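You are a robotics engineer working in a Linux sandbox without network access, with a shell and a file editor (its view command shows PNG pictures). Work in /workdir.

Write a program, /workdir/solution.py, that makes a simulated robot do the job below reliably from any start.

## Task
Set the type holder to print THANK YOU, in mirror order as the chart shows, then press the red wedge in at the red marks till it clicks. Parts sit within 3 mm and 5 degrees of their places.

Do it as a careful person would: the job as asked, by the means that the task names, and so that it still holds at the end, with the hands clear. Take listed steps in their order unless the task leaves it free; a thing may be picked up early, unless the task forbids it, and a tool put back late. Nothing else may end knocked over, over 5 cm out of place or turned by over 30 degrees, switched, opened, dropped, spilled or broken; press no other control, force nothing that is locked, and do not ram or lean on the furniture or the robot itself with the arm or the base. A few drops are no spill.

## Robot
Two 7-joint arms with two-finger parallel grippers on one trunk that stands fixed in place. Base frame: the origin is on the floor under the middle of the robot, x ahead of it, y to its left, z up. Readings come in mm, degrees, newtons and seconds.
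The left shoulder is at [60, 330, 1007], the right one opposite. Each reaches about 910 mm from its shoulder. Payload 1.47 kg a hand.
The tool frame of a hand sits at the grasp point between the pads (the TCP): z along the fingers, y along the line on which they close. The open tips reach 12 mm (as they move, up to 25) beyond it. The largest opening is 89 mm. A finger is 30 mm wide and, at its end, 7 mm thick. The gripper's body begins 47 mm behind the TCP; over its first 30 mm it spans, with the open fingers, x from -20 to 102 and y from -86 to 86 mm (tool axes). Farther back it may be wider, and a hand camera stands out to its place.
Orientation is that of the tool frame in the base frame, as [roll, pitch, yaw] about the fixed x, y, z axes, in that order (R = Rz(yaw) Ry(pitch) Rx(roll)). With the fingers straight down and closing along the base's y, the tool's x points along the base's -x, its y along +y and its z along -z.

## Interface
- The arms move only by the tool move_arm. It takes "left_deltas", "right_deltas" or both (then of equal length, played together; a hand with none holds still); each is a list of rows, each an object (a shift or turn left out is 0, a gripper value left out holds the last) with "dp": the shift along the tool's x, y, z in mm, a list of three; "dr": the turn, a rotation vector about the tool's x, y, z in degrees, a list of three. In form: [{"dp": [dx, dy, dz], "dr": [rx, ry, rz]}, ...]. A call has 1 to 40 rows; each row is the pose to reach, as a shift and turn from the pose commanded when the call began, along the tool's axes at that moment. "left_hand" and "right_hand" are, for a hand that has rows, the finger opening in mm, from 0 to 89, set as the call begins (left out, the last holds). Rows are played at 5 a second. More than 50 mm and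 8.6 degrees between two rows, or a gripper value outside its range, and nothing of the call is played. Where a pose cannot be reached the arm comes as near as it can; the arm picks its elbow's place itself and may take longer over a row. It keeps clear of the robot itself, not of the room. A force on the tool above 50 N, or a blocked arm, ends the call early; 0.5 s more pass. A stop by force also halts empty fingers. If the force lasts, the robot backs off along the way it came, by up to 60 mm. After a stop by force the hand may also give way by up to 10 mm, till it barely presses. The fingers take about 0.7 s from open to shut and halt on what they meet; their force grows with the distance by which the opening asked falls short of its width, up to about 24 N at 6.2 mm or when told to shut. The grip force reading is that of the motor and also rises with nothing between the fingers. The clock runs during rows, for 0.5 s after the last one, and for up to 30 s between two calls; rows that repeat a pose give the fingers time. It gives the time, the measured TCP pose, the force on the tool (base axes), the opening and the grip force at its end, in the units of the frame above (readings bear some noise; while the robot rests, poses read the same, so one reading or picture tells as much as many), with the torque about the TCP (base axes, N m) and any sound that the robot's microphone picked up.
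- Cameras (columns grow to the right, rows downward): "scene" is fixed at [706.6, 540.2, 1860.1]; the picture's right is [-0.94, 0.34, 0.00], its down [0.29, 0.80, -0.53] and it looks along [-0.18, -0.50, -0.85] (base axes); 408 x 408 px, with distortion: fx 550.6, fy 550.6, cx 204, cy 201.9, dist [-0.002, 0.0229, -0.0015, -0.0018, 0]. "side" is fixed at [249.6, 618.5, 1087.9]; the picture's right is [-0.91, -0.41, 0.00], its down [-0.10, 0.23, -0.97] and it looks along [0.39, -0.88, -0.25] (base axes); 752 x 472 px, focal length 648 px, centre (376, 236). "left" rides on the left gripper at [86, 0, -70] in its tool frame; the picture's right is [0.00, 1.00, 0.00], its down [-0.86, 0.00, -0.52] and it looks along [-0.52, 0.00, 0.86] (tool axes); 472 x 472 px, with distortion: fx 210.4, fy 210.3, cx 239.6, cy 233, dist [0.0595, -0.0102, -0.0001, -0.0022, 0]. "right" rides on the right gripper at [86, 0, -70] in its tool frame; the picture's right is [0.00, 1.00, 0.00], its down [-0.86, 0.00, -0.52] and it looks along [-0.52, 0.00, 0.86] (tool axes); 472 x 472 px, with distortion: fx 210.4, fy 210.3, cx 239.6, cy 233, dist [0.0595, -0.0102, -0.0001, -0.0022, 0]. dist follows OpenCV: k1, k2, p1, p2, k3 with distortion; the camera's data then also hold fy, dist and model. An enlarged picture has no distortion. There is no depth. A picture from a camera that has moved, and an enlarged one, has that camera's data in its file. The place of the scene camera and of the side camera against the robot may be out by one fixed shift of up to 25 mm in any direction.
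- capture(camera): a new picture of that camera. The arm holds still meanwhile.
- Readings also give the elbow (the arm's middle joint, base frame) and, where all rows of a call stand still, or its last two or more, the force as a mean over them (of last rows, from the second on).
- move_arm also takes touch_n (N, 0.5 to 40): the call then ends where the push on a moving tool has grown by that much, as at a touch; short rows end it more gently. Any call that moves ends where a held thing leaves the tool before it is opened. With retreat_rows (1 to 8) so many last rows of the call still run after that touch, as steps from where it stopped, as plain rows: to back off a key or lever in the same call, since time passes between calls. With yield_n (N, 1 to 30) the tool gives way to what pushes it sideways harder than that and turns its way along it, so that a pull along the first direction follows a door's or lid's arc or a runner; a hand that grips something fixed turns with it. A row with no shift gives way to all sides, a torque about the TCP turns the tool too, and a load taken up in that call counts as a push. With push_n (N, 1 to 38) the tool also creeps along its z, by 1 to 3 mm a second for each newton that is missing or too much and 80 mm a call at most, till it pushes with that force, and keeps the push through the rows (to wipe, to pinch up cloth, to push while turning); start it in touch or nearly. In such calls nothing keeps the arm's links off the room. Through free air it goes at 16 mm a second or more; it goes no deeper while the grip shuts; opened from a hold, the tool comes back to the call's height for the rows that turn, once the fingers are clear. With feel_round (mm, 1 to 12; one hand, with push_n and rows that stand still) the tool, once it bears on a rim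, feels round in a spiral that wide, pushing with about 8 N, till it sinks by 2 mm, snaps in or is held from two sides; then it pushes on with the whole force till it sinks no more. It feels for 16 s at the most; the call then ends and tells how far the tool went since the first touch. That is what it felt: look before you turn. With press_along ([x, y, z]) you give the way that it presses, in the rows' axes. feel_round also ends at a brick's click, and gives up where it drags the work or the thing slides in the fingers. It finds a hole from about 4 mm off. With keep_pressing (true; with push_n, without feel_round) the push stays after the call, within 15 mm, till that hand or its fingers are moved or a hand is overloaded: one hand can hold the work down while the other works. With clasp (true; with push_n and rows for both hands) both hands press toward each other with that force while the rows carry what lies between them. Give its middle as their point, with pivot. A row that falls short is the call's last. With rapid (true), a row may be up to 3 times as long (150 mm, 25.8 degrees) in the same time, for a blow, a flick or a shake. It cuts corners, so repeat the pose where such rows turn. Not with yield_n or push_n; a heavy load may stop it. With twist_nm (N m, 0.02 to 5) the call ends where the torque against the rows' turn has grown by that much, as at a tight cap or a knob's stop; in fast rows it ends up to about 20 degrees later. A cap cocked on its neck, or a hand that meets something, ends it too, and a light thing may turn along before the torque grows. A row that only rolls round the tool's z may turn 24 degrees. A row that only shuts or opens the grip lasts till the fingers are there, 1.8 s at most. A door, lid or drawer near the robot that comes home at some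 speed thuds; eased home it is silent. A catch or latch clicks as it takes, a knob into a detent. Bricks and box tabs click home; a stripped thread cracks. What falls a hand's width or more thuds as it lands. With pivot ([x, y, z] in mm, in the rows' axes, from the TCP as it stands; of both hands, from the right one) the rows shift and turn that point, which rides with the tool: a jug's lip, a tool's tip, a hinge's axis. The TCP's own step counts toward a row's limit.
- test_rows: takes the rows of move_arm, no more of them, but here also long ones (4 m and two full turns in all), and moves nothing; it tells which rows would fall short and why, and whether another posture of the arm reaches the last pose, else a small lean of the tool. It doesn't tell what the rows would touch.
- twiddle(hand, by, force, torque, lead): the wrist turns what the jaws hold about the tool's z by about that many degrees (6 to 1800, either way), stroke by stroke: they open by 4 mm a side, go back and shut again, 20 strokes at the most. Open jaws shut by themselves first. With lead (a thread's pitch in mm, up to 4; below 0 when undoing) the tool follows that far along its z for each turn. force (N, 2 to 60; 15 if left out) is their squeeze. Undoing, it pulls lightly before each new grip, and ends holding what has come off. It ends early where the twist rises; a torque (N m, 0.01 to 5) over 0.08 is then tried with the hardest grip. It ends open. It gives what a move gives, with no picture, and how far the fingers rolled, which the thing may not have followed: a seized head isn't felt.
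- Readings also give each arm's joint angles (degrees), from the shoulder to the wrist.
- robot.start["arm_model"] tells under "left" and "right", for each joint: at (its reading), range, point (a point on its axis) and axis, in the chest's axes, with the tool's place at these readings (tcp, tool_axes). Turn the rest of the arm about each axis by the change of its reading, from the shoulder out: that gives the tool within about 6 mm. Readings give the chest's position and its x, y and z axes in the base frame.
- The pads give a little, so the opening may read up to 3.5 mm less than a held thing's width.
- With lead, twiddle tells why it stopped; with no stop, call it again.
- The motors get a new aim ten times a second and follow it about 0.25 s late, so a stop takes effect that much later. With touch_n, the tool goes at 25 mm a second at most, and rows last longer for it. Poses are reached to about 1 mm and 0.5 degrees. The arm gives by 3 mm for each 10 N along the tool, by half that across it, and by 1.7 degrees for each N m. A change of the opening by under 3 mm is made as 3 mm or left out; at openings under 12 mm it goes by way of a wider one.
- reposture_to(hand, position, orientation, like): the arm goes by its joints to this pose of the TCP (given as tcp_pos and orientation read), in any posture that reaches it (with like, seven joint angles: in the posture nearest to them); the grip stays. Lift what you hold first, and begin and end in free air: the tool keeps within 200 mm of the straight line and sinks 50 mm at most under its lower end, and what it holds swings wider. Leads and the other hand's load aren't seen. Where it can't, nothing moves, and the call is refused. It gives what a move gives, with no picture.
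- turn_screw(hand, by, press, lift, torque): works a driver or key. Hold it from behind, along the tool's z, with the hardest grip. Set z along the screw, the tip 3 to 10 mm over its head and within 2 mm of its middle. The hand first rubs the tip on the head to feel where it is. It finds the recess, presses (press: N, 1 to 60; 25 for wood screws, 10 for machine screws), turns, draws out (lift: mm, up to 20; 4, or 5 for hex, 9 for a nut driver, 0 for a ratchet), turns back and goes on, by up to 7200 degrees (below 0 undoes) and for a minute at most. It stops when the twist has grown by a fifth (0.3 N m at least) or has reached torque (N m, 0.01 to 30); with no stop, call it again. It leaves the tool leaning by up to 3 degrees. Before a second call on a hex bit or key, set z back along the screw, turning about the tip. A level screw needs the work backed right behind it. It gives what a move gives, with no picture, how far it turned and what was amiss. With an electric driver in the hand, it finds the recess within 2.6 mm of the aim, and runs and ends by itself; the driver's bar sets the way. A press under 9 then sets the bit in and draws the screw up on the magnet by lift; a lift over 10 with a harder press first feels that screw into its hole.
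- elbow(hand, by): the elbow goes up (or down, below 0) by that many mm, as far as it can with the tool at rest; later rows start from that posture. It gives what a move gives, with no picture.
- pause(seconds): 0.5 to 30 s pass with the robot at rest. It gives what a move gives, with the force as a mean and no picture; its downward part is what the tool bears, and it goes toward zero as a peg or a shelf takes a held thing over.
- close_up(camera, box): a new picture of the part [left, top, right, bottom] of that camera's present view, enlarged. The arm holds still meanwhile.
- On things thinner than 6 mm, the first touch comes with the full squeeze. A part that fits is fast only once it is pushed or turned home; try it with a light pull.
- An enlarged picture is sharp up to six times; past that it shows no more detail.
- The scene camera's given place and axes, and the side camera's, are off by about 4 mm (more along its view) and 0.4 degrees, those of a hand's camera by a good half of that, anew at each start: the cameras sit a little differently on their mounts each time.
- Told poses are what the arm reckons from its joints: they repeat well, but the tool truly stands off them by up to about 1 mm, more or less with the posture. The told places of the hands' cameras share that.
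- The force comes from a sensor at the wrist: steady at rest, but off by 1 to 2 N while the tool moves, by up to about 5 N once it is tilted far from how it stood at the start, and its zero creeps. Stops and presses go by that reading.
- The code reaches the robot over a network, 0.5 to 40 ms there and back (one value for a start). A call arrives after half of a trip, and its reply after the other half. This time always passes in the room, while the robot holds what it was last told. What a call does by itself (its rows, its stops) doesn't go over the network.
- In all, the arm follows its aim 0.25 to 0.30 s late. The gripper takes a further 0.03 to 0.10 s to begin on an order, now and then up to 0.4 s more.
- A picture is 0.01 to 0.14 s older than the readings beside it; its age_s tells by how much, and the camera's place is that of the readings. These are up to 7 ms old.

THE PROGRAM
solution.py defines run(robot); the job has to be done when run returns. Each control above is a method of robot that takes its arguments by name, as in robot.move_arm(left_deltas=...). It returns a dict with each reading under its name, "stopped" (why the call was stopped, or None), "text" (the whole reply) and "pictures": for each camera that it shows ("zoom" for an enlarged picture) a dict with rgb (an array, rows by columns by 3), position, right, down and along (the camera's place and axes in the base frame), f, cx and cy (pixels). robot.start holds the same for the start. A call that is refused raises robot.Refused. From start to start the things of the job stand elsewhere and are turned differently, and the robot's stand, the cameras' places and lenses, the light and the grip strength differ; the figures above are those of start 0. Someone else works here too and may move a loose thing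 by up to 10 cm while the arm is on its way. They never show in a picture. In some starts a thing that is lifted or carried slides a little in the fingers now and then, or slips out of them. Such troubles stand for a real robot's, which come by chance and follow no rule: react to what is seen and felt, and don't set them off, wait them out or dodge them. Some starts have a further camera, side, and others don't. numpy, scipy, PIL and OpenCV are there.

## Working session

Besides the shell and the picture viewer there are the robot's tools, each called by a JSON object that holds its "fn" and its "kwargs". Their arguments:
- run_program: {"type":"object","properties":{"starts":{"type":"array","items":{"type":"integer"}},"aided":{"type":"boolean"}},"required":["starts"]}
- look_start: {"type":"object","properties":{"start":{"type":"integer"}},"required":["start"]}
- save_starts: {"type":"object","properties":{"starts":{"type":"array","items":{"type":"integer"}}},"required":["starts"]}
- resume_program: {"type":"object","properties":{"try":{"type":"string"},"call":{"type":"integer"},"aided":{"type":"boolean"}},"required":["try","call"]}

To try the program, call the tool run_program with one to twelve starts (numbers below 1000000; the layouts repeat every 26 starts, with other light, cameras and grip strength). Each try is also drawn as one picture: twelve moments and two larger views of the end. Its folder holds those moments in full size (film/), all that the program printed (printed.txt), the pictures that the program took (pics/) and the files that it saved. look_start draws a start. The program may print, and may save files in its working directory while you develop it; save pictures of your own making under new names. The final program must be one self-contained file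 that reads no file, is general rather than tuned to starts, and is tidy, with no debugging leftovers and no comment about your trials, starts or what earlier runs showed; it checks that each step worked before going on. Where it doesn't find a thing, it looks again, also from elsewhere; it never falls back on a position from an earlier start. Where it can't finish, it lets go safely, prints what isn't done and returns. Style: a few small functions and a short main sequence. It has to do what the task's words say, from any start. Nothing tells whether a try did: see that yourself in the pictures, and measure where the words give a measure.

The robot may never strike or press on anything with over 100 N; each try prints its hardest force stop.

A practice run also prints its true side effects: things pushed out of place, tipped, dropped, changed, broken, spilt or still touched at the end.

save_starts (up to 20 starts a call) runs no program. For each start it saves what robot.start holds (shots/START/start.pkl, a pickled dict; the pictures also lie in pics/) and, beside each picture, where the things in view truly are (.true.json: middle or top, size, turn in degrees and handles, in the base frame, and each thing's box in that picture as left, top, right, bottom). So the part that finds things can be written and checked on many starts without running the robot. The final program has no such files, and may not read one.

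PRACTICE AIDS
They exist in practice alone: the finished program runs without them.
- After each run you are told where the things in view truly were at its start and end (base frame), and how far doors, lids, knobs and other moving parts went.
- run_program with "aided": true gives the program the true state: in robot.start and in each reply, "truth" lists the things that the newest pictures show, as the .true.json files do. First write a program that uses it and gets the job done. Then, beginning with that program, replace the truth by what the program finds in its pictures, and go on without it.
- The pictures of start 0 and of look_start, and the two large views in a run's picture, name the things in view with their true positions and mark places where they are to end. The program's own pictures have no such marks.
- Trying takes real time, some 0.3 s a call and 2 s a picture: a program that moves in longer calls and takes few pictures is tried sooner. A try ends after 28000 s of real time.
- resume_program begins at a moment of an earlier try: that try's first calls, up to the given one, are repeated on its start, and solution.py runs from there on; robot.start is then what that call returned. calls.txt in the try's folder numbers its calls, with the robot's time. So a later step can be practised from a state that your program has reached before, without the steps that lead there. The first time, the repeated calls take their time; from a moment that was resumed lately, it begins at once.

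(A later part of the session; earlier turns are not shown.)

View /workdir/v/scene0.png

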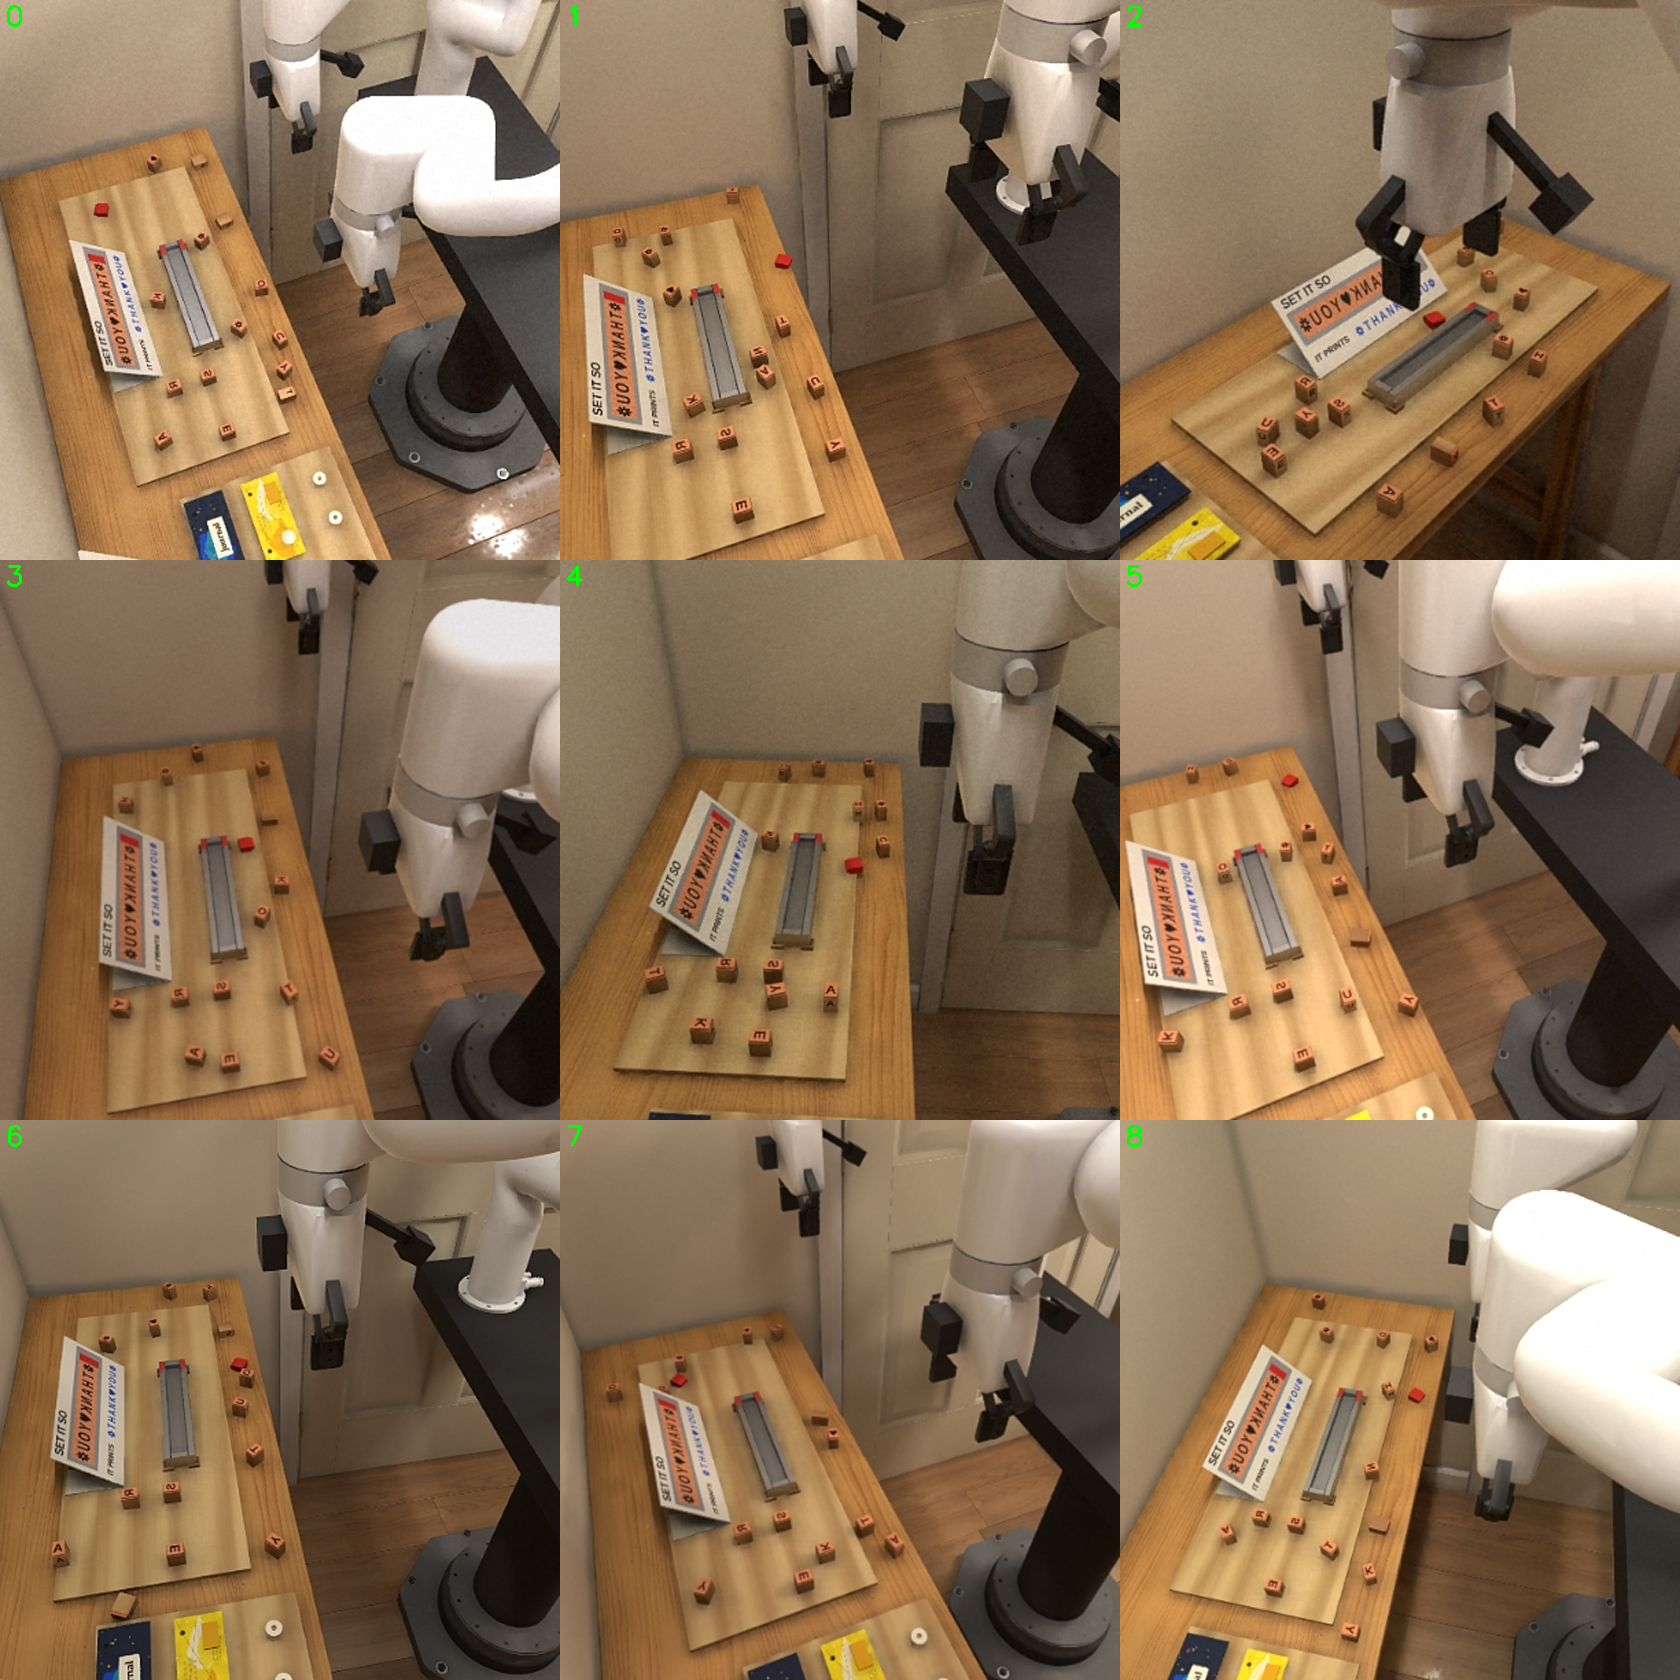

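```bash
cd /workdir; grep -E "==|holder|wedge|board|chart" v/summ.txt | cut -c1-150; echo; grep -E " 90 \[" v/summ.txt | grep -v wedge | awk '{print $NF, $(NF-1)}' | sort | uniq -c; grep -v == v/summ.txt | sed 's/\[.*//' | sort | uniq -c
```

```text
== start 0 ['scene', 'right', 'left', 'side'] [449.2, 111.3, 1043.3] [422.2, -188.5, 1012.9] [0.0, 0.2, 1007.2] [180.0, 0.0, 180.0]
    red wedge [727.0, -332.0, 755.0] [12.0, 22.0, 24.0] -24.0 90 [749.0, 761.0] 
    type holder [631.0, -105.0, 761.0] [208.0, 44.0, 24.0] -90.0 0 [749.0, 773.0] 
== start 1 ['scene', 'right', 'left', 'side'] [390.6, 28.4, 1086.6] [443.7, -357.9, 1005.6] [0.0, -0.0, 1006.9] [-179.9, 0.0, 179.8]
    red wedge [546.0, -300.0, 746.0] [12.0, 22.0, 24.0] 146.0 90 [740.0, 752.0] 
    type board [726.0, -155.0, 747.0] [560.0, 240.0, 15.0] -90.0 0 [740.0, 755.0] 
    type holder [681.0, -155.0, 761.0] [208.0, 44.0, 24.0] -90.0 0 [749.0, 773.0] 
== start 2 ['scene', 'right', 'left', 'side'] [483.0, 84.7, 1047.3] [396.0, -239.4, 1069.9] [0.0, 0.2, 1006.9] [180.0, 0.0, -180.0]
    red wedge [681.0, -161.0, 755.0] [12.0, 22.0, 24.0] -19.0 90 [749.0, 761.0] 
== start 3 ['scene', 'right', 'left', 'side'] [456.4, 74.6, 1025.3] [453.4, -452.5, 1005.7] [-0.0, 0.0, 1007.1] [-180.0, 0.0, 180.0]
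    red wedge [580.0, -249.0, 755.0] [12.0, 22.0, 24.0] -176.0 90 [749.0, 761.0] 
== start 4 ['scene', 'right', 'left', 'side'] [448.8, 110.7, 1004.9] [387.9, -252.5, 1089.1] [-0.1, -0.2, 1006.9] [-180.0, 0.0, 179.9]
    red wedge [561.0, -158.0, 755.0] [12.0, 22.0, 24.0] -174.0 90 [749.0, 761.0] 
== start 5 ['scene', 'right', 'left', 'side'] [463.0, -1.8, 1039.1] [433.8, -467.5, 1016.1] [0.1, 0.0, 1007.0] [180.0, 0.0, -180.0]
    red wedge [522.0, -467.0, 746.0] [12.0, 22.0, 24.0] 36.0 90 [740.0, 752.0] 
== start 6 ['scene', 'right', 'left', 'side'] [517.3, 86.8, 1049.8] [405.4, -223.2, 1075.9] [0.0, -0.2, 1007.1] [180.0, 0.0, 180.0]
    red wedge [571.0, -208.0, 746.0] [12.0, 22.0, 24.0] -31.0 90 [740.0, 752.0] 
== start 7 ['scene', 'right', 'left', 'side'] [453.8, 91.7, 1007.4] [489.0, -363.7, 1021.2] [0.1, 0.1, 1007.0] [180.0, 0.0, 179.9]
    red wedge [731.0, -355.0, 755.0] [12.0, 22.0, 24.0] 135.0 90 [749.0, 761.0] 
== start 8 ['scene', 'right', 'left', 'side'] [382.7, 82.2, 1065.4] [420.0, -194.3, 1011.5] [0.1, -0.0, 1007.0] [-180.0, 0.0, 180.0]
    red wedge [521.0, -238.0, 746.0] [12.0, 22.0, 24.0] 157.0 90 [740.0, 752.0] 
    type board [676.0, -105.0, 747.0] [560.0, 240.0, 15.0] -90.0 0 [740.0, 755.0] 
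    type holder [631.0, -105.0, 761.0] [208.0, 44.0, 24.0] -90.0 0 [749.0, 773.0] 
== start 9 ['scene', 'right', 'left', 'side'] [490.1, 88.6, 1057.0] [386.9, -253.9, 1083.4] [0.2, -0.1, 1006.9] [-180.0, 0.1, -179.9]
    red wedge [529.0, -229.0, 746.0] [12.0, 22.0, 24.0] -133.0 90 [740.0, 752.0] 
== start 10 ['scene', 'right', 'left', 'side'] [477.9, 107.1, 1053.7] [385.2, -256.2, 1064.6] [-0.1, -0.0, 1006.9] [180.0, 0.0, 179.9]
    red wedge [770.0, -311.0, 755.0] [12.0, 22.0, 24.0] -77.0 90 [749.0, 761.0] 
== start 11 ['scene', 'right', 'left', 'side'] [462.5, 22.8, 996.8] [446.8, -328.2, 1065.5] [-0.2, -0.0, 1006.9] [180.0, 0.1, 180.0]
    red wedge [666.0, -322.0, 755.0] [12.0, 22.0, 24.0] 170.0 90 [749.0, 761.0] 
== start 12 ['scene', 'right', 'left', 'side'] [505.0, 92.5, 1032.8] [426.7, -320.3, 1070.6] [0.0, 0.1, 1006.9] [-180.0, 0.0, 180.0]
    red wedge [557.0, -282.0, 755.0] [12.0, 22.0, 24.0] 168.0 90 [749.0, 761.0] 
== start 13 ['scene', 'right', 'left', 'side'] [385.5, 66.8, 1084.0] [458.3, -379.6, 1010.7] [0.0, -0.1, 1007.1] [-179.9, 0.0, 180.0]
    red wedge [610.0, -309.0, 755.0] [12.0, 22.0, 24.0] -55.0 90 [749.0, 761.0] 
    type holder [631.0, -105.0, 761.0] [208.0, 44.0, 24.0] -90.0 0 [749.0, 773.0] 
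== start 14 ['scene', 'right', 'left', 'side'] [456.7, -77.6, 1028.3] [152.1, -609.0, 1055.4] [0.0, 0.0, 1007.0] [-180.0, 0.0, -179.9]
    red wedge [328.0, -479.0, 746.0] [12.0, 22.0, 24.0] 161.0 90 [740.0, 752.0] 
== start 15 ['scene', 'right', 'left', 'side'] [462.9, 11.3, 1084.1] [403.0, -345.7, 990.9] [-0.1, 0.1, 1007.0] [-180.0, 0.0, -180.0]
    red wedge [716.0, -449.0, 755.0] [12.0, 22.0, 24.0] -109.0 90 [749.0, 761.0] 
    type holder [631.0, -205.0, 761.0] [208.0, 44.0, 24.0] -90.0 0 [749.0, 773.0] 
== start 16 ['scene', 'right', 'left', 'side'] [432.1, 165.3, 992.6] [395.5, -239.9, 1071.7] [-0.2, -0.0, 1006.8] [180.0, 0.0, 180.0]
    red wedge [557.0, -183.0, 746.0] [12.0, 22.0, 24.0] -44.0 90 [740.0, 752.0] 
== start 17 ['scene', 'right', 'left', 'side'] [390.6, 26.5, 1098.8] [440.8, -391.0, 1088.8] [-0.0, -0.0, 1007.0] [180.0, 0.0, 180.0]
    red wedge [608.0, -164.0, 755.0] [12.0, 22.0, 24.0] -174.0 90 [749.0, 761.0] 
== start 18 ['scene', 'right', 'left', 'side'] [385.7, 70.4, 1097.3] [497.8, -298.4, 1005.3] [-0.1, 0.1, 1006.9] [179.9, 0.0, -179.9]
    red wedge [713.0, -431.0, 755.0] [12.0, 22.0, 24.0] -111.0 90 [749.0, 761.0] 
    type board [726.0, -155.0, 747.0] [560.0, 240.0, 15.0] -90.0 0 [740.0, 755.0] 
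    type chart [801.0, -155.0, 790.0] [250.0, 79.0, 81.0] -90.0 0 [749.0, 830.0] 
    type holder [681.0, -155.0, 761.0] [208.0, 44.0, 24.0] -90.0 0 [749.0, 773.0] 
== start 19 ['scene', 'right', 'left', 'side'] [389.1, 42.2, 1052.5] [404.9, -223.8, 1048.5] [-0.0, -0.1, 1007.0] [-179.9, 0.1, -180.0]
    red wedge [520.0, -334.0, 746.0] [12.0, 22.0, 24.0] 46.0 90 [740.0, 752.0] 
    type holder [631.0, -105.0, 761.0] [208.0, 44.0, 24.0] -90.0 0 [749.0, 773.0] 
== start 20 ['scene', 'right', 'left', 'side'] [456.9, 77.4, 1028.8] [475.4, -283.0, 1001.2] [0.2, 0.1, 1007.2] [180.0, 0.1, 180.0]
    red wedge [725.0, -429.0, 755.0] [12.0, 22.0, 24.0] -4.0 90 [749.0, 761.0] 
    type holder [681.0, -205.0, 761.0] [208.0, 44.0, 24.0] -90.0 0 [749.0, 773.0] 
== start 21 ['scene', 'right', 'left', 'side'] [387.2, 59.3, 1080.1] [456.4, -364.7, 1059.1] [-0.0, -0.1, 1006.9] [180.0, 0.0, 180.0]
    red wedge [570.0, -262.0, 746.0] [12.0, 22.0, 24.0] 131.0 90 [740.0, 752.0] 
    type holder [681.0, -155.0, 761.0] [208.0, 44.0, 24.0] -90.0 0 [749.0, 773.0] 
== start 22 ['scene', 'right', 'left', 'side'] [462.3, 28.4, 1080.5] [377.1, -268.5, 1092.7] [-0.1, -0.2, 1007.0] [179.9, 0.0, -179.9]
    red wedge [521.0, -243.0, 746.0] [12.0, 22.0, 24.0] 116.0 90 [740.0, 752.0] 
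== start 23 ['scene', 'right', 'left', 'side'] [386.2, 65.4, 1077.0] [398.8, -374.5, 1079.6] [0.0, 0.1, 1007.0] [-179.9, 0.1, -180.0]
    red wedge [708.0, -364.0, 755.0] [12.0, 22.0, 24.0] 104.0 90 [749.0, 761.0] 
== start 24 ['scene', 'right', 'left', 'side'] [384.5, 72.3, 1095.0] [378.8, -266.5, 1074.7] [-0.3, -0.1, 1007.0] [180.0, 0.0, -179.9]
    red wedge [610.0, -333.0, 755.0] [12.0, 22.0, 24.0] 127.0 90 [749.0, 761.0] 
    type holder [631.0, -105.0, 761.0] [208.0, 44.0, 24.0] -90.0 0 [749.0, 773.0] 
== start 25 ['scene', 'right', 'left', 'side'] [388.3, 52.3, 1059.9] [449.2, -456.9, 1016.8] [-0.1, 0.2, 1007.0] [180.0, 0.0, -180.0]
    red wedge [730.0, -378.0, 755.0] [12.0, 22.0, 24.0] 31.0 90 [749.0, 761.0] 
    type holder [681.0, -205.0, 761.0] [208.0, 44.0, 24.0] -90.0 0 [749.0, 773.0] 

     19 756.0] [740.0,
      5 762.0] [740.0,
     38     cream washer 
     52     flower block 
     26     heart block 
     26     letter a block 
     21     letter e block 
     26     letter h block 
     26     letter k block 
     26     letter n block 
     26     letter o block 
      4     letter r block 
     18     letter s block 
     26     letter t block 
     26     letter u block 
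     26     letter y block 
     26     red wedge 
      1     spacer strip 
      3     type board 
      1     type chart 
     11     type holder 
      3     yellow page 
```

View /workdir/v/scene1.png

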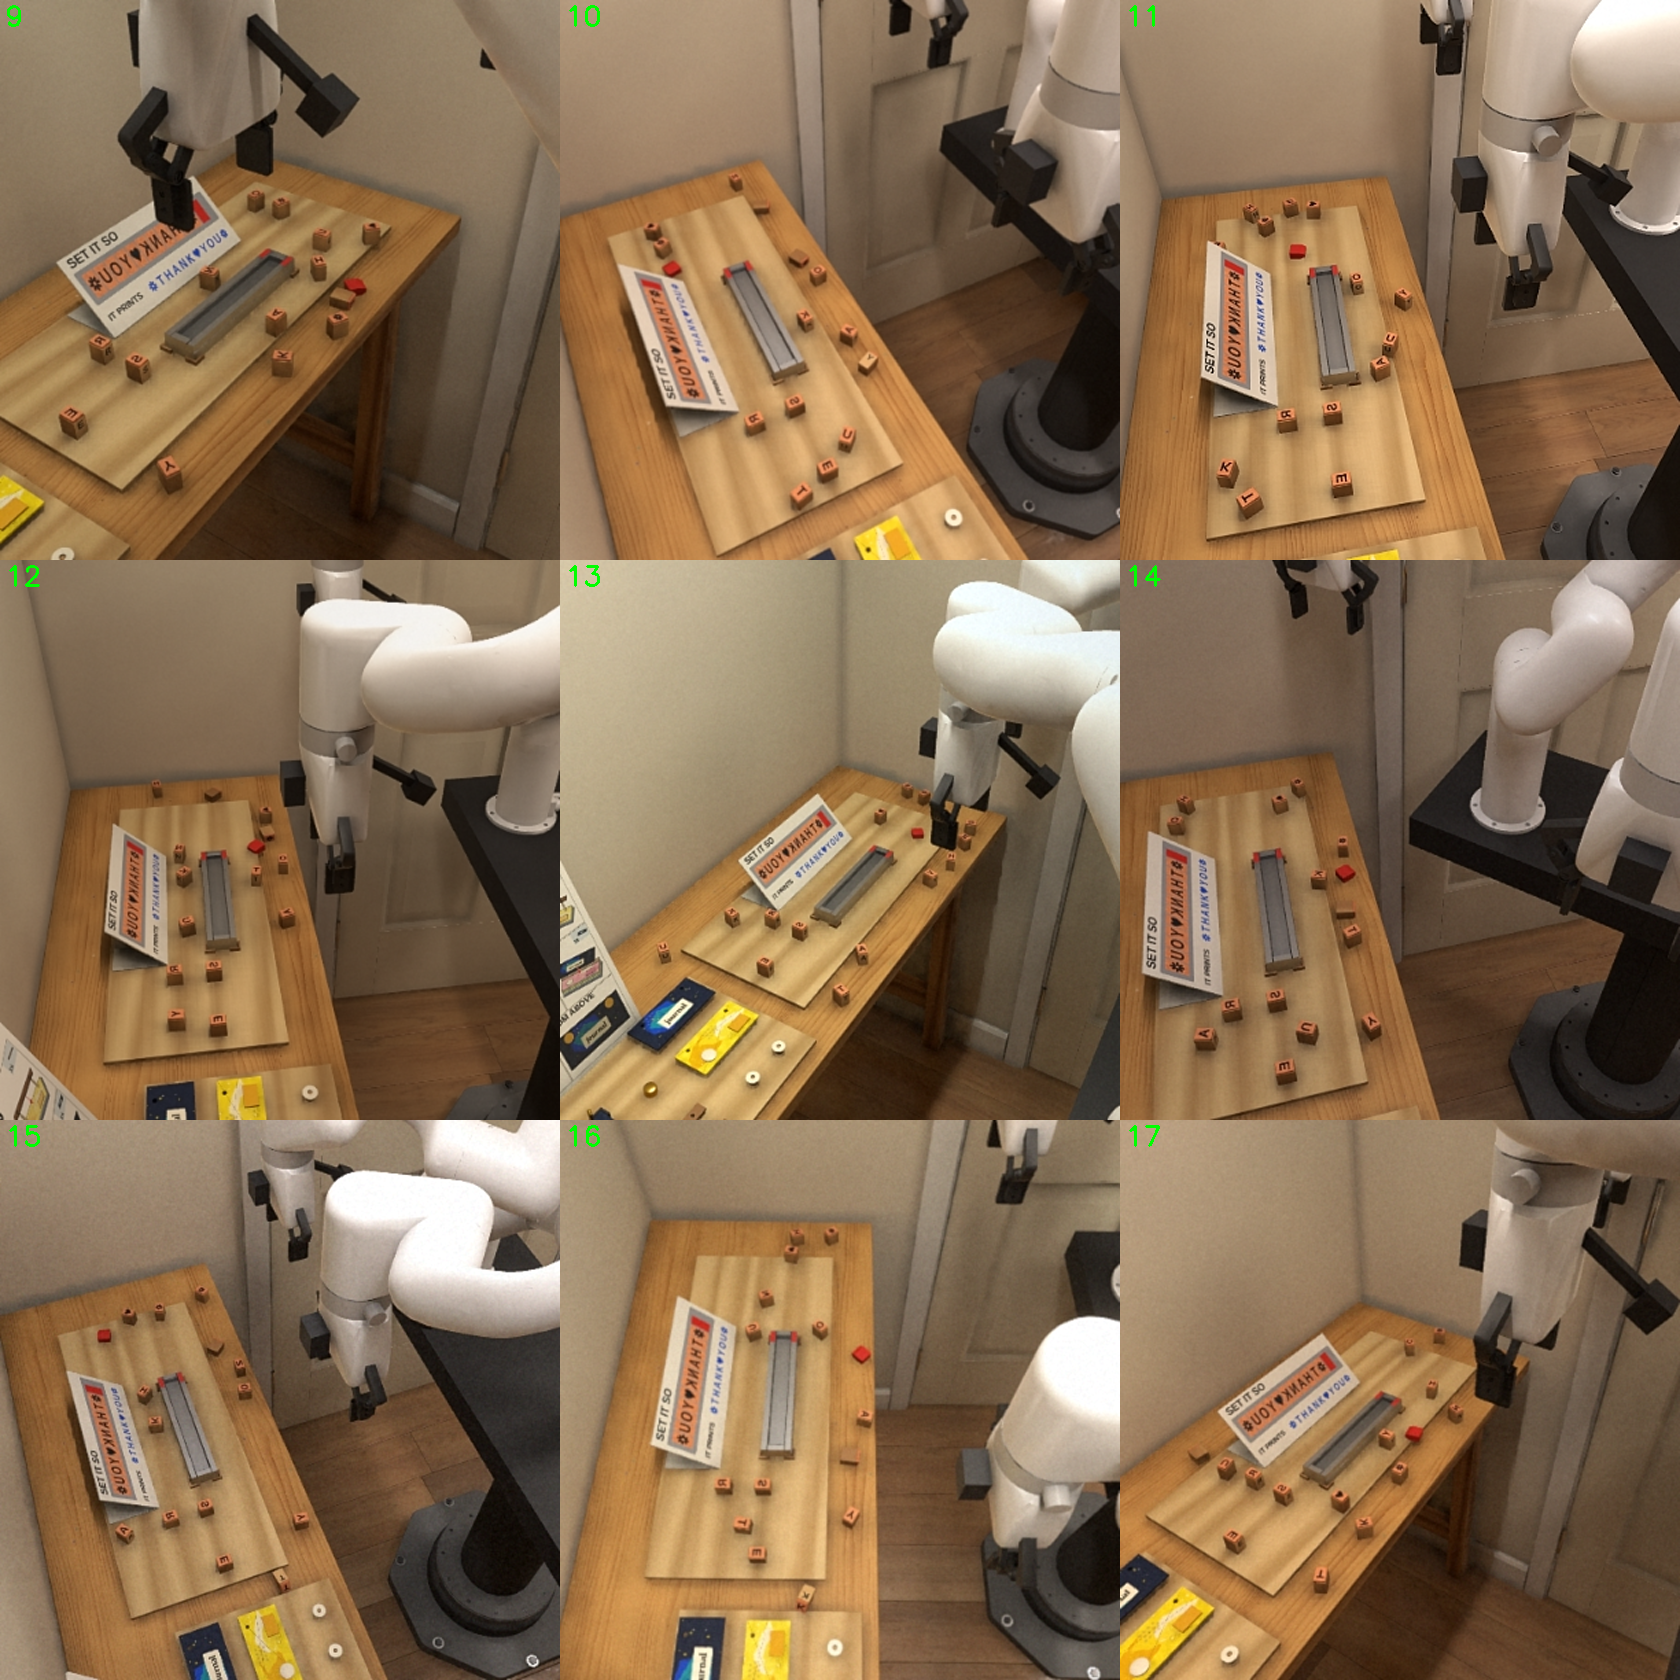

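View /workdir/v/scene2.png

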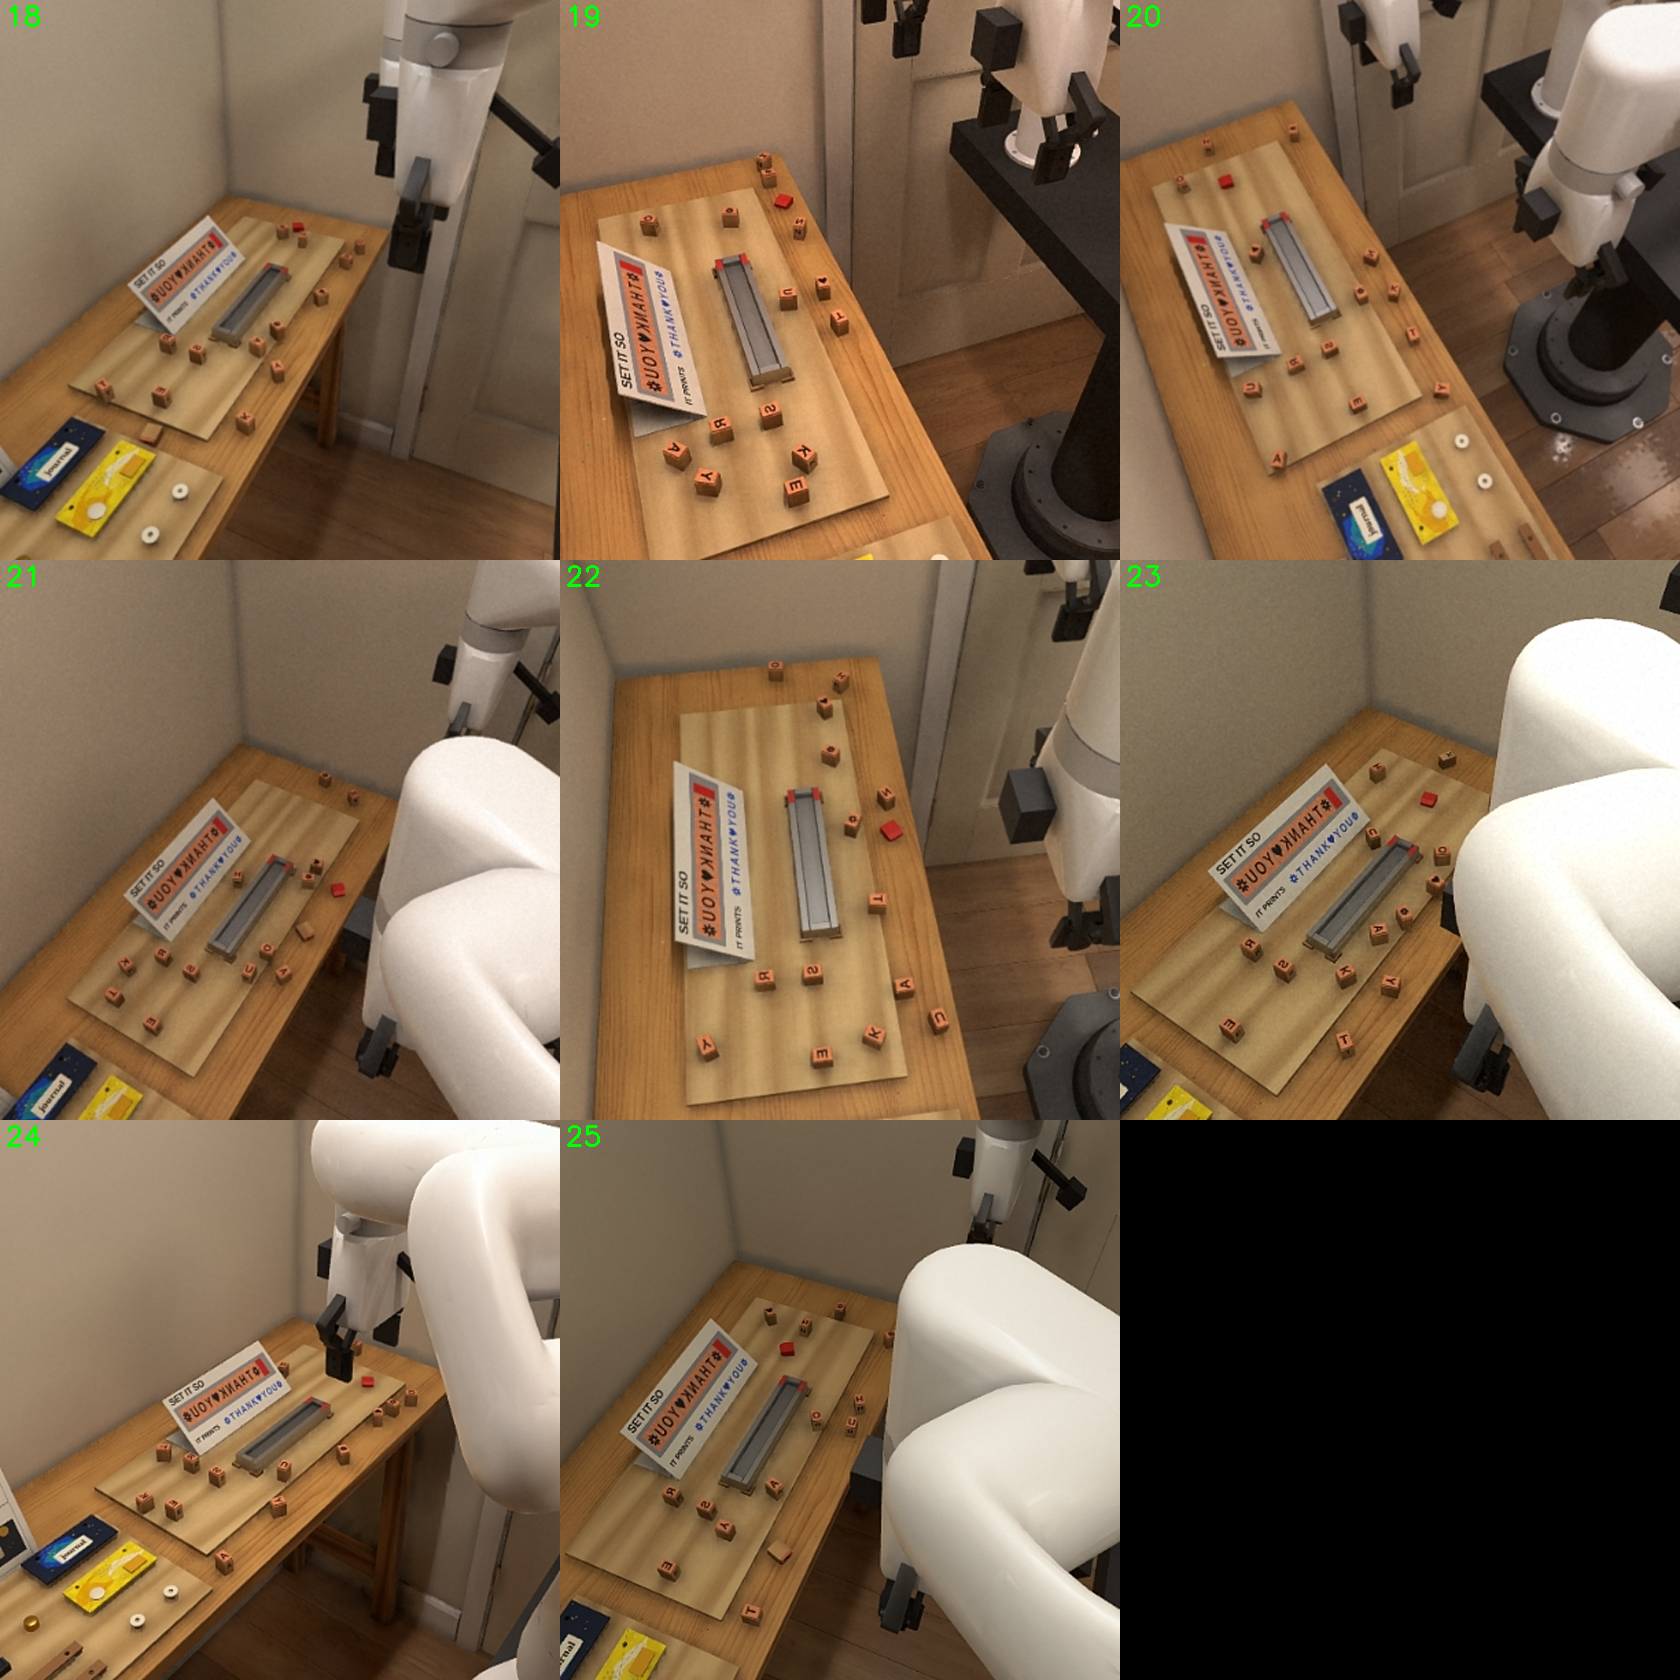

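```bash
cd /workdir; sed -n '/== start 14/,/== start 15/p' v/summ.txt; grep -E "==| 90 \[" v/summ.txt | grep -v wedge | cut -c1-100; grep -E "spacer|yellow" v/summ.txt
```

```text
== start 14 ['scene', 'right', 'left', 'side'] [456.7, -77.6, 1028.3] [152.1, -609.0, 1055.4] [0.0, 0.0, 1007.0] [-180.0, 0.0, -179.9]
    cream washer [638.0, -199.0, 758.0] [19.0, 19.0, 3.0] -135.0 0 [757.0, 760.0] 
    cream washer [680.0, -157.0, 758.0] [19.0, 19.0, 3.0] -135.0 0 [757.0, 760.0] 
    flower block [216.0, -653.0, 762.0] [16.0, 22.0, 27.0] -20.0 0 [749.0, 776.0] 
    flower block [288.0, -510.0, 753.0] [16.0, 22.0, 27.0] 125.0 0 [740.0, 767.0] 
    heart block [266.0, -652.0, 762.0] [16.0, 22.0, 27.0] 60.0 0 [749.0, 776.0] 
    letter a block [648.0, -459.0, 762.0] [16.0, 22.0, 27.0] -149.0 0 [749.0, 776.0] 
    letter h block [348.0, -785.0, 762.0] [16.0, 22.0, 27.0] 0.0 0 [749.0, 776.0] 
    letter k block [371.0, -495.0, 762.0] [16.0, 22.0, 27.0] -154.0 0 [749.0, 776.0] 
    letter n block [388.0, -437.0, 748.0] [16.0, 22.0, 27.0] 125.0 90 [740.0, 756.0] 
    letter o block [393.0, -761.0, 762.0] [16.0, 22.0, 27.0] 30.0 0 [749.0, 776.0] 
    letter t block [426.0, -400.0, 753.0] [16.0, 22.0, 27.0] 61.0 0 [740.0, 767.0] 
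    letter u block [579.0, -361.0, 762.0] [16.0, 22.0, 27.0] 18.0 0 [749.0, 776.0] 
    letter y block [528.0, -303.0, 753.0] [16.0, 22.0, 27.0] -26.0 0 [740.0, 767.0] 
    red wedge [328.0, -479.0, 746.0] [12.0, 22.0, 24.0] 161.0 90 [740.0, 752.0] 
    spacer strip [762.0, -56.0, 758.0] [120.0, 15.0, 3.0] -135.0 0 [757.0, 760.0] 
    yellow page [718.0, -238.0, 760.0] [120.0, 55.0, 5.0] -135.0 0 [757.0, 762.0] 
== start 15 ['scene', 'right', 'left', 'side'] [462.9, 11.3, 1084.1] [403.0, -345.7, 990.9] [-0.1, 0.1, 1007.0] [-180.0, 0.0, -180.0]
== start 0 ['scene', 'right', 'left', 'side'] [449.2, 111.3, 1043.3] [422.2, -188.5, 1012.9] [0.0, 0
    letter h block [526.0, -386.0, 748.0] [16.0, 22.0, 27.0] 4.0 90 [740.0, 756.0] 
    letter n block [525.0, -238.0, 748.0] [16.0, 22.0, 27.0] -54.0 90 [740.0, 756.0] 
    letter t block [539.0, 118.0, 751.0] [16.0, 22.0, 27.0] 89.0 90 [740.0, 762.0] 
== start 1 ['scene', 'right', 'left', 'side'] [390.6, 28.4, 1086.6] [443.7, -357.9, 1005.6] [0.0, -0
== start 2 ['scene', 'right', 'left', 'side'] [483.0, 84.7, 1047.3] [396.0, -239.4, 1069.9] [0.0, 0.
    letter k block [526.0, 12.0, 751.0] [16.0, 22.0, 27.0] -81.0 90 [740.0, 762.0] 
== start 3 ['scene', 'right', 'left', 'side'] [456.4, 74.6, 1025.3] [453.4, -452.5, 1005.7] [-0.0, 0
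    heart block [533.0, -307.0, 748.0] [16.0, 22.0, 27.0] -70.0 90 [740.0, 756.0] 
== start 4 ['scene', 'right', 'left', 'side'] [448.8, 110.7, 1004.9] [387.9, -252.5, 1089.1] [-0.1, 
== start 5 ['scene', 'right', 'left', 'side'] [463.0, -1.8, 1039.1] [433.8, -467.5, 1016.1] [0.1, 0.
    flower block [522.0, -97.0, 748.0] [16.0, 22.0, 27.0] 152.0 90 [740.0, 756.0] 
== start 6 ['scene', 'right', 'left', 'side'] [517.3, 86.8, 1049.8] [405.4, -223.2, 1075.9] [0.0, -0
    letter k block [762.0, 198.0, 748.0] [16.0, 22.0, 27.0] -14.0 90 [740.0, 756.0] 
    letter n block [582.0, -303.0, 748.0] [16.0, 22.0, 27.0] -61.0 90 [740.0, 756.0] 
== start 7 ['scene', 'right', 'left', 'side'] [453.8, 91.7, 1007.4] [489.0, -363.7, 1021.2] [0.1, 0.
    letter u block [526.0, -180.0, 751.0] [16.0, 22.0, 27.0] -120.0 90 [740.0, 762.0] 
== start 8 ['scene', 'right', 'left', 'side'] [382.7, 82.2, 1065.4] [420.0, -194.3, 1011.5] [0.1, -0
    letter u block [527.0, 20.0, 748.0] [16.0, 22.0, 27.0] -75.0 90 [740.0, 756.0] 
== start 9 ['scene', 'right', 'left', 'side'] [490.1, 88.6, 1057.0] [386.9, -253.9, 1083.4] [0.2, -0
    letter t block [529.0, -196.0, 748.0] [16.0, 22.0, 27.0] -143.0 90 [740.0, 756.0] 
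== start 10 ['scene', 'right', 'left', 'side'] [477.9, 107.1, 1053.7] [385.2, -256.2, 1064.6] [-0.1,
    flower block [581.0, -247.0, 748.0] [16.0, 22.0, 27.0] -3.0 90 [740.0, 756.0] 
    letter n block [588.0, -391.0, 748.0] [16.0, 22.0, 27.0] 159.0 90 [740.0, 756.0] 
    letter y block [577.0, -20.0, 751.0] [16.0, 22.0, 27.0] 115.0 90 [740.0, 762.0] 
== start 11 ['scene', 'right', 'left', 'side'] [462.5, 22.8, 996.8] [446.8, -328.2, 1065.5] [-0.2, -
== start 12 ['scene', 'right', 'left', 'side'] [505.0, 92.5, 1032.8] [426.7, -320.3, 1070.6] [0.0, 0
    flower block [533.0, -325.0, 748.0] [16.0, 22.0, 27.0] -142.0 90 [740.0, 756.0] 
    flower block [621.0, -461.0, 748.0] [16.0, 22.0, 27.0] 42.0 90 [740.0, 756.0] 
== start 13 ['scene', 'right', 'left', 'side'] [385.5, 66.8, 1084.0] [458.3, -379.6, 1010.7] [0.0, -
== start 14 ['scene', 'right', 'left', 'side'] [456.7, -77.6, 1028.3] [152.1, -609.0, 1055.4] [0.0, 
    letter n block [388.0, -437.0, 748.0] [16.0, 22.0, 27.0] 125.0 90 [740.0, 756.0] 
== start 15 ['scene', 'right', 'left', 'side'] [462.9, 11.3, 1084.1] [403.0, -345.7, 990.9] [-0.1, 0
    letter u block [533.0, -359.0, 748.0] [16.0, 22.0, 27.0] -137.0 90 [740.0, 756.0] 
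== start 16 ['scene', 'right', 'left', 'side'] [432.1, 165.3, 992.6] [395.5, -239.9, 1071.7] [-0.2, 
    flower block [574.0, -3.0, 748.0] [16.0, 22.0, 27.0] 51.0 90 [740.0, 756.0] 
== start 17 ['scene', 'right', 'left', 'side'] [390.6, 26.5, 1098.8] [440.8, -391.0, 1088.8] [-0.0, 
    letter a block [873.0, 50.0, 748.0] [16.0, 22.0, 27.0] 153.0 90 [740.0, 756.0] 
== start 18 ['scene', 'right', 'left', 'side'] [385.7, 70.4, 1097.3] [497.8, -298.4, 1005.3] [-0.1, 
    letter u block [678.0, 150.0, 748.0] [16.0, 22.0, 27.0] 100.0 90 [740.0, 756.0] 
== start 19 ['scene', 'right', 'left', 'side'] [389.1, 42.2, 1052.5] [404.9, -223.8, 1048.5] [-0.0, 
== start 20 ['scene', 'right', 'left', 'side'] [456.9, 77.4, 1028.8] [475.4, -283.0, 1001.2] [0.2, 0
== start 21 ['scene', 'right', 'left', 'side'] [387.2, 59.3, 1080.1] [456.4, -364.7, 1059.1] [-0.0, 
    letter y block [581.0, -157.0, 748.0] [16.0, 22.0, 27.0] 148.0 90 [740.0, 756.0] 
== start 22 ['scene', 'right', 'left', 'side'] [462.3, 28.4, 1080.5] [377.1, -268.5, 1092.7] [-0.1, 
== start 23 ['scene', 'right', 'left', 'side'] [386.2, 65.4, 1077.0] [398.8, -374.5, 1079.6] [0.0, 0
    letter n block [734.0, -467.0, 751.0] [16.0, 22.0, 27.0] 151.0 90 [740.0, 762.0] 
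== start 24 ['scene', 'right', 'left', 'side'] [384.5, 72.3, 1095.0] [378.8, -266.5, 1074.7] [-0.3, 
== start 25 ['scene', 'right', 'left', 'side'] [388.3, 52.3, 1059.9] [449.2, -456.9, 1016.8] [-0.1, 
    letter k block [578.0, -36.0, 748.0] [16.0, 22.0, 27.0] -18.0 90 [740.0, 756.0] 
    yellow page [676.0, 239.0, 760.0] [120.0, 55.0, 5.0] -90.0 0 [757.0, 762.0] 
    spacer strip [762.0, -56.0, 758.0] [120.0, 15.0, 3.0] -135.0 0 [757.0, 760.0] 
    yellow page [718.0, -238.0, 760.0] [120.0, 55.0, 5.0] -135.0 0 [757.0, 762.0] 
    yellow page [676.0, 289.0, 760.0] [120.0, 55.0, 5.0] -90.0 0 [757.0, 762.0] 
```

```bash
cd /workdir; cat > dev/base.py <<'E'
import numpy as np, cv2, pickle
from scipy.spatial.transform import Rotation as Rot

def pose_of(r, h):
    return np.array(r[h+'_tcp_pos'],float), Rot.from_euler('xyz', r[h+'_orientation'], degrees=True).as_matrix()
def Rz(a): return Rot.from_euler('z',a,degrees=True).as_matrix()
def Ry(a): return Rot.from_euler('y',a,degrees=True).as_matrix()
def Rx(a): return Rot.from_euler('x',a,degrees=True).as_matrix()
DOWN=np.diag([-1.,1,-1])
class Bot:
    def __init__(s,robot):
        s.robot=robot; s.r=robot.start
    def pose(s,h): return pose_of(s.r,h)
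    def rows(s,h,p,R,step=45,turn=8):
        p0,R0=s.pose(h)
        dp=R0.T@(np.array(p,float)-p0); dr=Rot.from_matrix(R0.T@R).as_rotvec(degrees=True)
        n=int(max(1,np.ceil(np.linalg.norm(dp)/step),np.ceil(np.linalg.norm(dr)/turn)))
        return [dict(dp=list(map(float,dp*i/n)),dr=list(map(float,dr*i/n))) for i in range(1,n+1)]
    def go(s,h,p,R,grip=None,step=45,turn=8,hold=0,**kw):
        rows=s.rows(h,p,R,step,turn); rows+= [rows[-1]]*hold
        a={h+'_deltas':rows}
        if grip is not None: a[h+'_hand']=grip
        s.r=s.robot.move_arm(**a,**kw)
        q,Q=s.pose(h)
        print('go',h,np.round(p,1),'err',np.round(q-p,2),np.round(Rot.from_matrix(Q@R.T).as_rotvec(degrees=True),2),'stop',s.r['stopped'],'t',s.r['time'],'pics',list(s.r.get('pictures',{})),'F',s.r[h+'_contact_force'],'w',s.r[h+'_grip_width'],s.r[h+'_joint angles'])
        return s.r
def proj(c,P):
    d=np.array(P,float)-c['position']
    x=d@c['right']/(d@c['along']); y=d@c['down']/(d@c['along'])
    k=c.get('dist')
    if k is not None:
        r2=x*x+y*y; g=1+k[0]*r2+k[1]*r2*r2
        x,y=x*g+2*k[2]*x*y+k[3]*(r2+2*x*x), y*g+k[2]*(r2+2*y*y)+2*k[3]*x*y
    return np.array([c['cx']+c['f']*x,c['cy']+c.get('fy',c['f'])*y])
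E
cat > dev/e1.py <<'E'
def run(robot):
    b=Bot(robot)
    print([t['name'] for t in robot.start['truth']] if isinstance(robot.start['truth'],list) else robot.start['truth'])
    def zoom(h,P,half):
        c=robot.capture(camera=h)['pictures'][h]
        u=proj(c,P)
        r=robot.close_up(camera=h,box=[int(u[0]-half),int(u[1]-half),int(u[0]+half),int(u[1]+half)])
        z=r['pictures']['zoom']; print({k:(v if k!='rgb' else v.shape) for k,v in z.items()}); print(r['text'])
    b.go('left',[400,300,1050],DOWN)
    b.go('right',[631,-190,900],DOWN)
    print(b.r['text'])
    zoom('right',[631,-195,765],40)
    zoom('right',[631,-20,765],50)
    b.go('right',[660,-330,880],DOWN)
    zoom('right',[727,-332,755],30)
    b.go('right',[540,-238,850],DOWN)
    zoom('right',[525,-238,748],40)
    b.go('right',[560,-105,900],DOWN@Ry(20))
    zoom('right',[751,-105,790],110)
E
cat dev/base.py dev/e1.py > solution.py
```

```text
(no output)
```

{"fn": "run_program", "kwargs": {"starts": [0], "aided": true}}

```text
start 0: the program crashed; ended at 11 s after 15 calls; force stops 0; side effects: none; picture: runs/003_start0/film.png
truly, at the start (base frame, mm): flower block middle [578.0, -201.0, 762.0], turned -60.0 degrees; letter u block middle [516.0, 24.0, 753.0], turned 15.0 degrees; letter o block middle [511.0, -80.0, 753.0], turned -102.0 degrees; letter y block middle [528.0, 77.0, 753.0], turned -62.0 degrees; heart block middle [608.0, -407.0, 753.0], turned 126.0 degrees; letter k block middle [682.0, -110.0, 762.0], turned -119.0 degrees; letter n block middle [525.0, -238.0, 748.0], turned -54.0 degrees; letter a block middle [740.0, 126.0, 762.0], turned -72.0 degrees; letter h block middle [526.0, -386.0, 748.0], turned 4.0 degrees; letter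 t block middle [539.0, 118.0, 751.0], turned 89.0 degrees; flower block middle [573.0, -14.0, 762.0], turned -145.0 degrees; red wedge middle [727.0, -332.0, 755.0], turned -24.0 degrees; cream washer middle [542.0, 260.0, 758.0], turned -90.0 degrees; type holder middle [631.0, -105.0, 761.0], turned -90.0 degrees; letter e block middle [646.0, 147.0, 762.0], turned -90.0 degrees; letter s block middle [646.0, 51.0, 762.0], turned -90.0 degrees
truly, at the end (base frame, mm): flower block middle [578.0, -201.0, 762.0], turned -60.0 degrees; letter u block middle [516.0, 24.0, 753.0], turned 15.0 degrees; letter o block middle [511.0, -80.0, 753.0], turned -102.0 degrees; letter y block middle [528.0, 77.0, 753.0], turned -62.0 degrees; heart block middle [608.0, -407.0, 753.0], turned 126.0 degrees; letter k block middle [682.0, -110.0, 762.0], turned -119.0 degrees; letter n block middle [525.0, -238.0, 748.0], turned -54.0 degrees; letter a block middle [740.0, 126.0, 762.0], turned -72.0 degrees; letter h block middle [526.0, -386.0, 748.0], turned 4.0 degrees; letter t block middle [539.0, 118.0, 751.0], turned 89.0 degrees; flower block middle [573.0, -14.0, 762.0], turned -145.0 degrees; red wedge middle [727.0, -332.0, 755.0], turned -24.0 degrees; type holder middle [631.0, -105.0, 761.0], turned -90.0 degrees; type board middle [676.0, -105.0, 747.0], turned -90.0 degrees; letter s block middle [646.0, 51.0, 762.0], turned -90.0 degrees; type chart middle [751.0, -105.0, 790.0], turned -90.0 degrees
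 [0.0, 1.0, 0.0], [0.0, 0.0, 1.0]]
{'position': array([ 545.7, -190.5,  971.5]), 'right': array([-2.e-04,  1.e+00,  9.e-04]), 'down': array([ 8.559e-01, -3.000e-04,  5.172e-01]), 'along': array([ 0.5172,  0.0009, -0.8559]), 'f': 1244.4, 'cx': 262.7, 'cy': 429.7, 'age_s': 0.095, 'rgb': (472, 472, 3)}
5.91 times; it has an f, cx and cy of its own
{'position': array([ 545.7, -190.5,  971.5]), 'right': array([-2.e-04,  1.e+00,  9.e-04]), 'down': array([ 8.559e-01, -3.000e-04,  5.173e-01]), 'along': array([ 0.5173,  0.0009, -0.8559]), 'f': 1013.4, 'cx': -539.2, 'cy': 395.8, 'age_s': 0.082, 'rgb': (472, 472, 3)}
4.82 times; it has an f, cx and cy of its own
go right [ 660 -330  880] err [ 0.2  1.4 -1.4] [-0. -0.  0.] stop None t 7.0 pics [] F [0.1, -0.1, -0.1] w 88.8 [-10.2, 30.3, 12.8, 91.2, -7.5, 59.4, -175.3]
{'position': array([ 574.9, -328.3,  949.2]), 'right': array([-5.e-04,  1.e+00,  3.e-04]), 'down': array([8.56e-01, 3.00e-04, 5.17e-01]), 'along': array([ 5.17e-01,  5.00e-04, -8.56e-01]), 'f': 1657.1, 'cx': 264.0, 'cy': 39.8, 'age_s': 0.081, 'rgb': (472, 472, 3)}
7.88 times; it has an f, cx and cy of its own
go right [ 540 -238  850] err [ 0.4 -1.1  0.3] [-0. -0.  0.] stop None t 9.1 pics [] F [0.0, -0.1, -0.1] w 88.8 [-6.2, 13.0, 17.5, 122.0, -5.4, 45.7, -165.4]
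{'position': array([ 454.8, -239. ,  920.8]), 'right': array([1.e-04, 1.e+00, 6.e-04]), 'down': array([ 8.560e-01, -4.000e-04,  5.169e-01]), 'along': array([ 5.169e-01,  5.000e-04, -8.560e-01]), 'f': 1244.4, 'cx': 233.2, 'cy': 435.6, 'age_s': 0.081, 'rgb': (472, 472, 3)}
5.91 times; it has an f, cx and cy of its own
go right [ 560 -105  900] err [-0.2  0.3  0.1] [0.09 0.   0.07] stop None t 11.4 pics [] F [0.0, -0.2, 0.1] w 88.8 [5.7, 36.0, 21.7, 78.8, -4.0, 85.4, -153.5]
Traceback (most recent call last):
  File "solution.py", line 53, in run
    zoom('right',[751,-105,790],110)
    ~~~~^^^^^^^^^^^^^^^^^^^^^^^^^^^^
  File "solution.py", line 41, in zoom
    r=robot.close_up(camera=h,box=[int(u[0]-half),int(u[1]-half),int(u[0]+half),int(u[1]+half)])
Refused: 519 is not a number from 0 to 472
```

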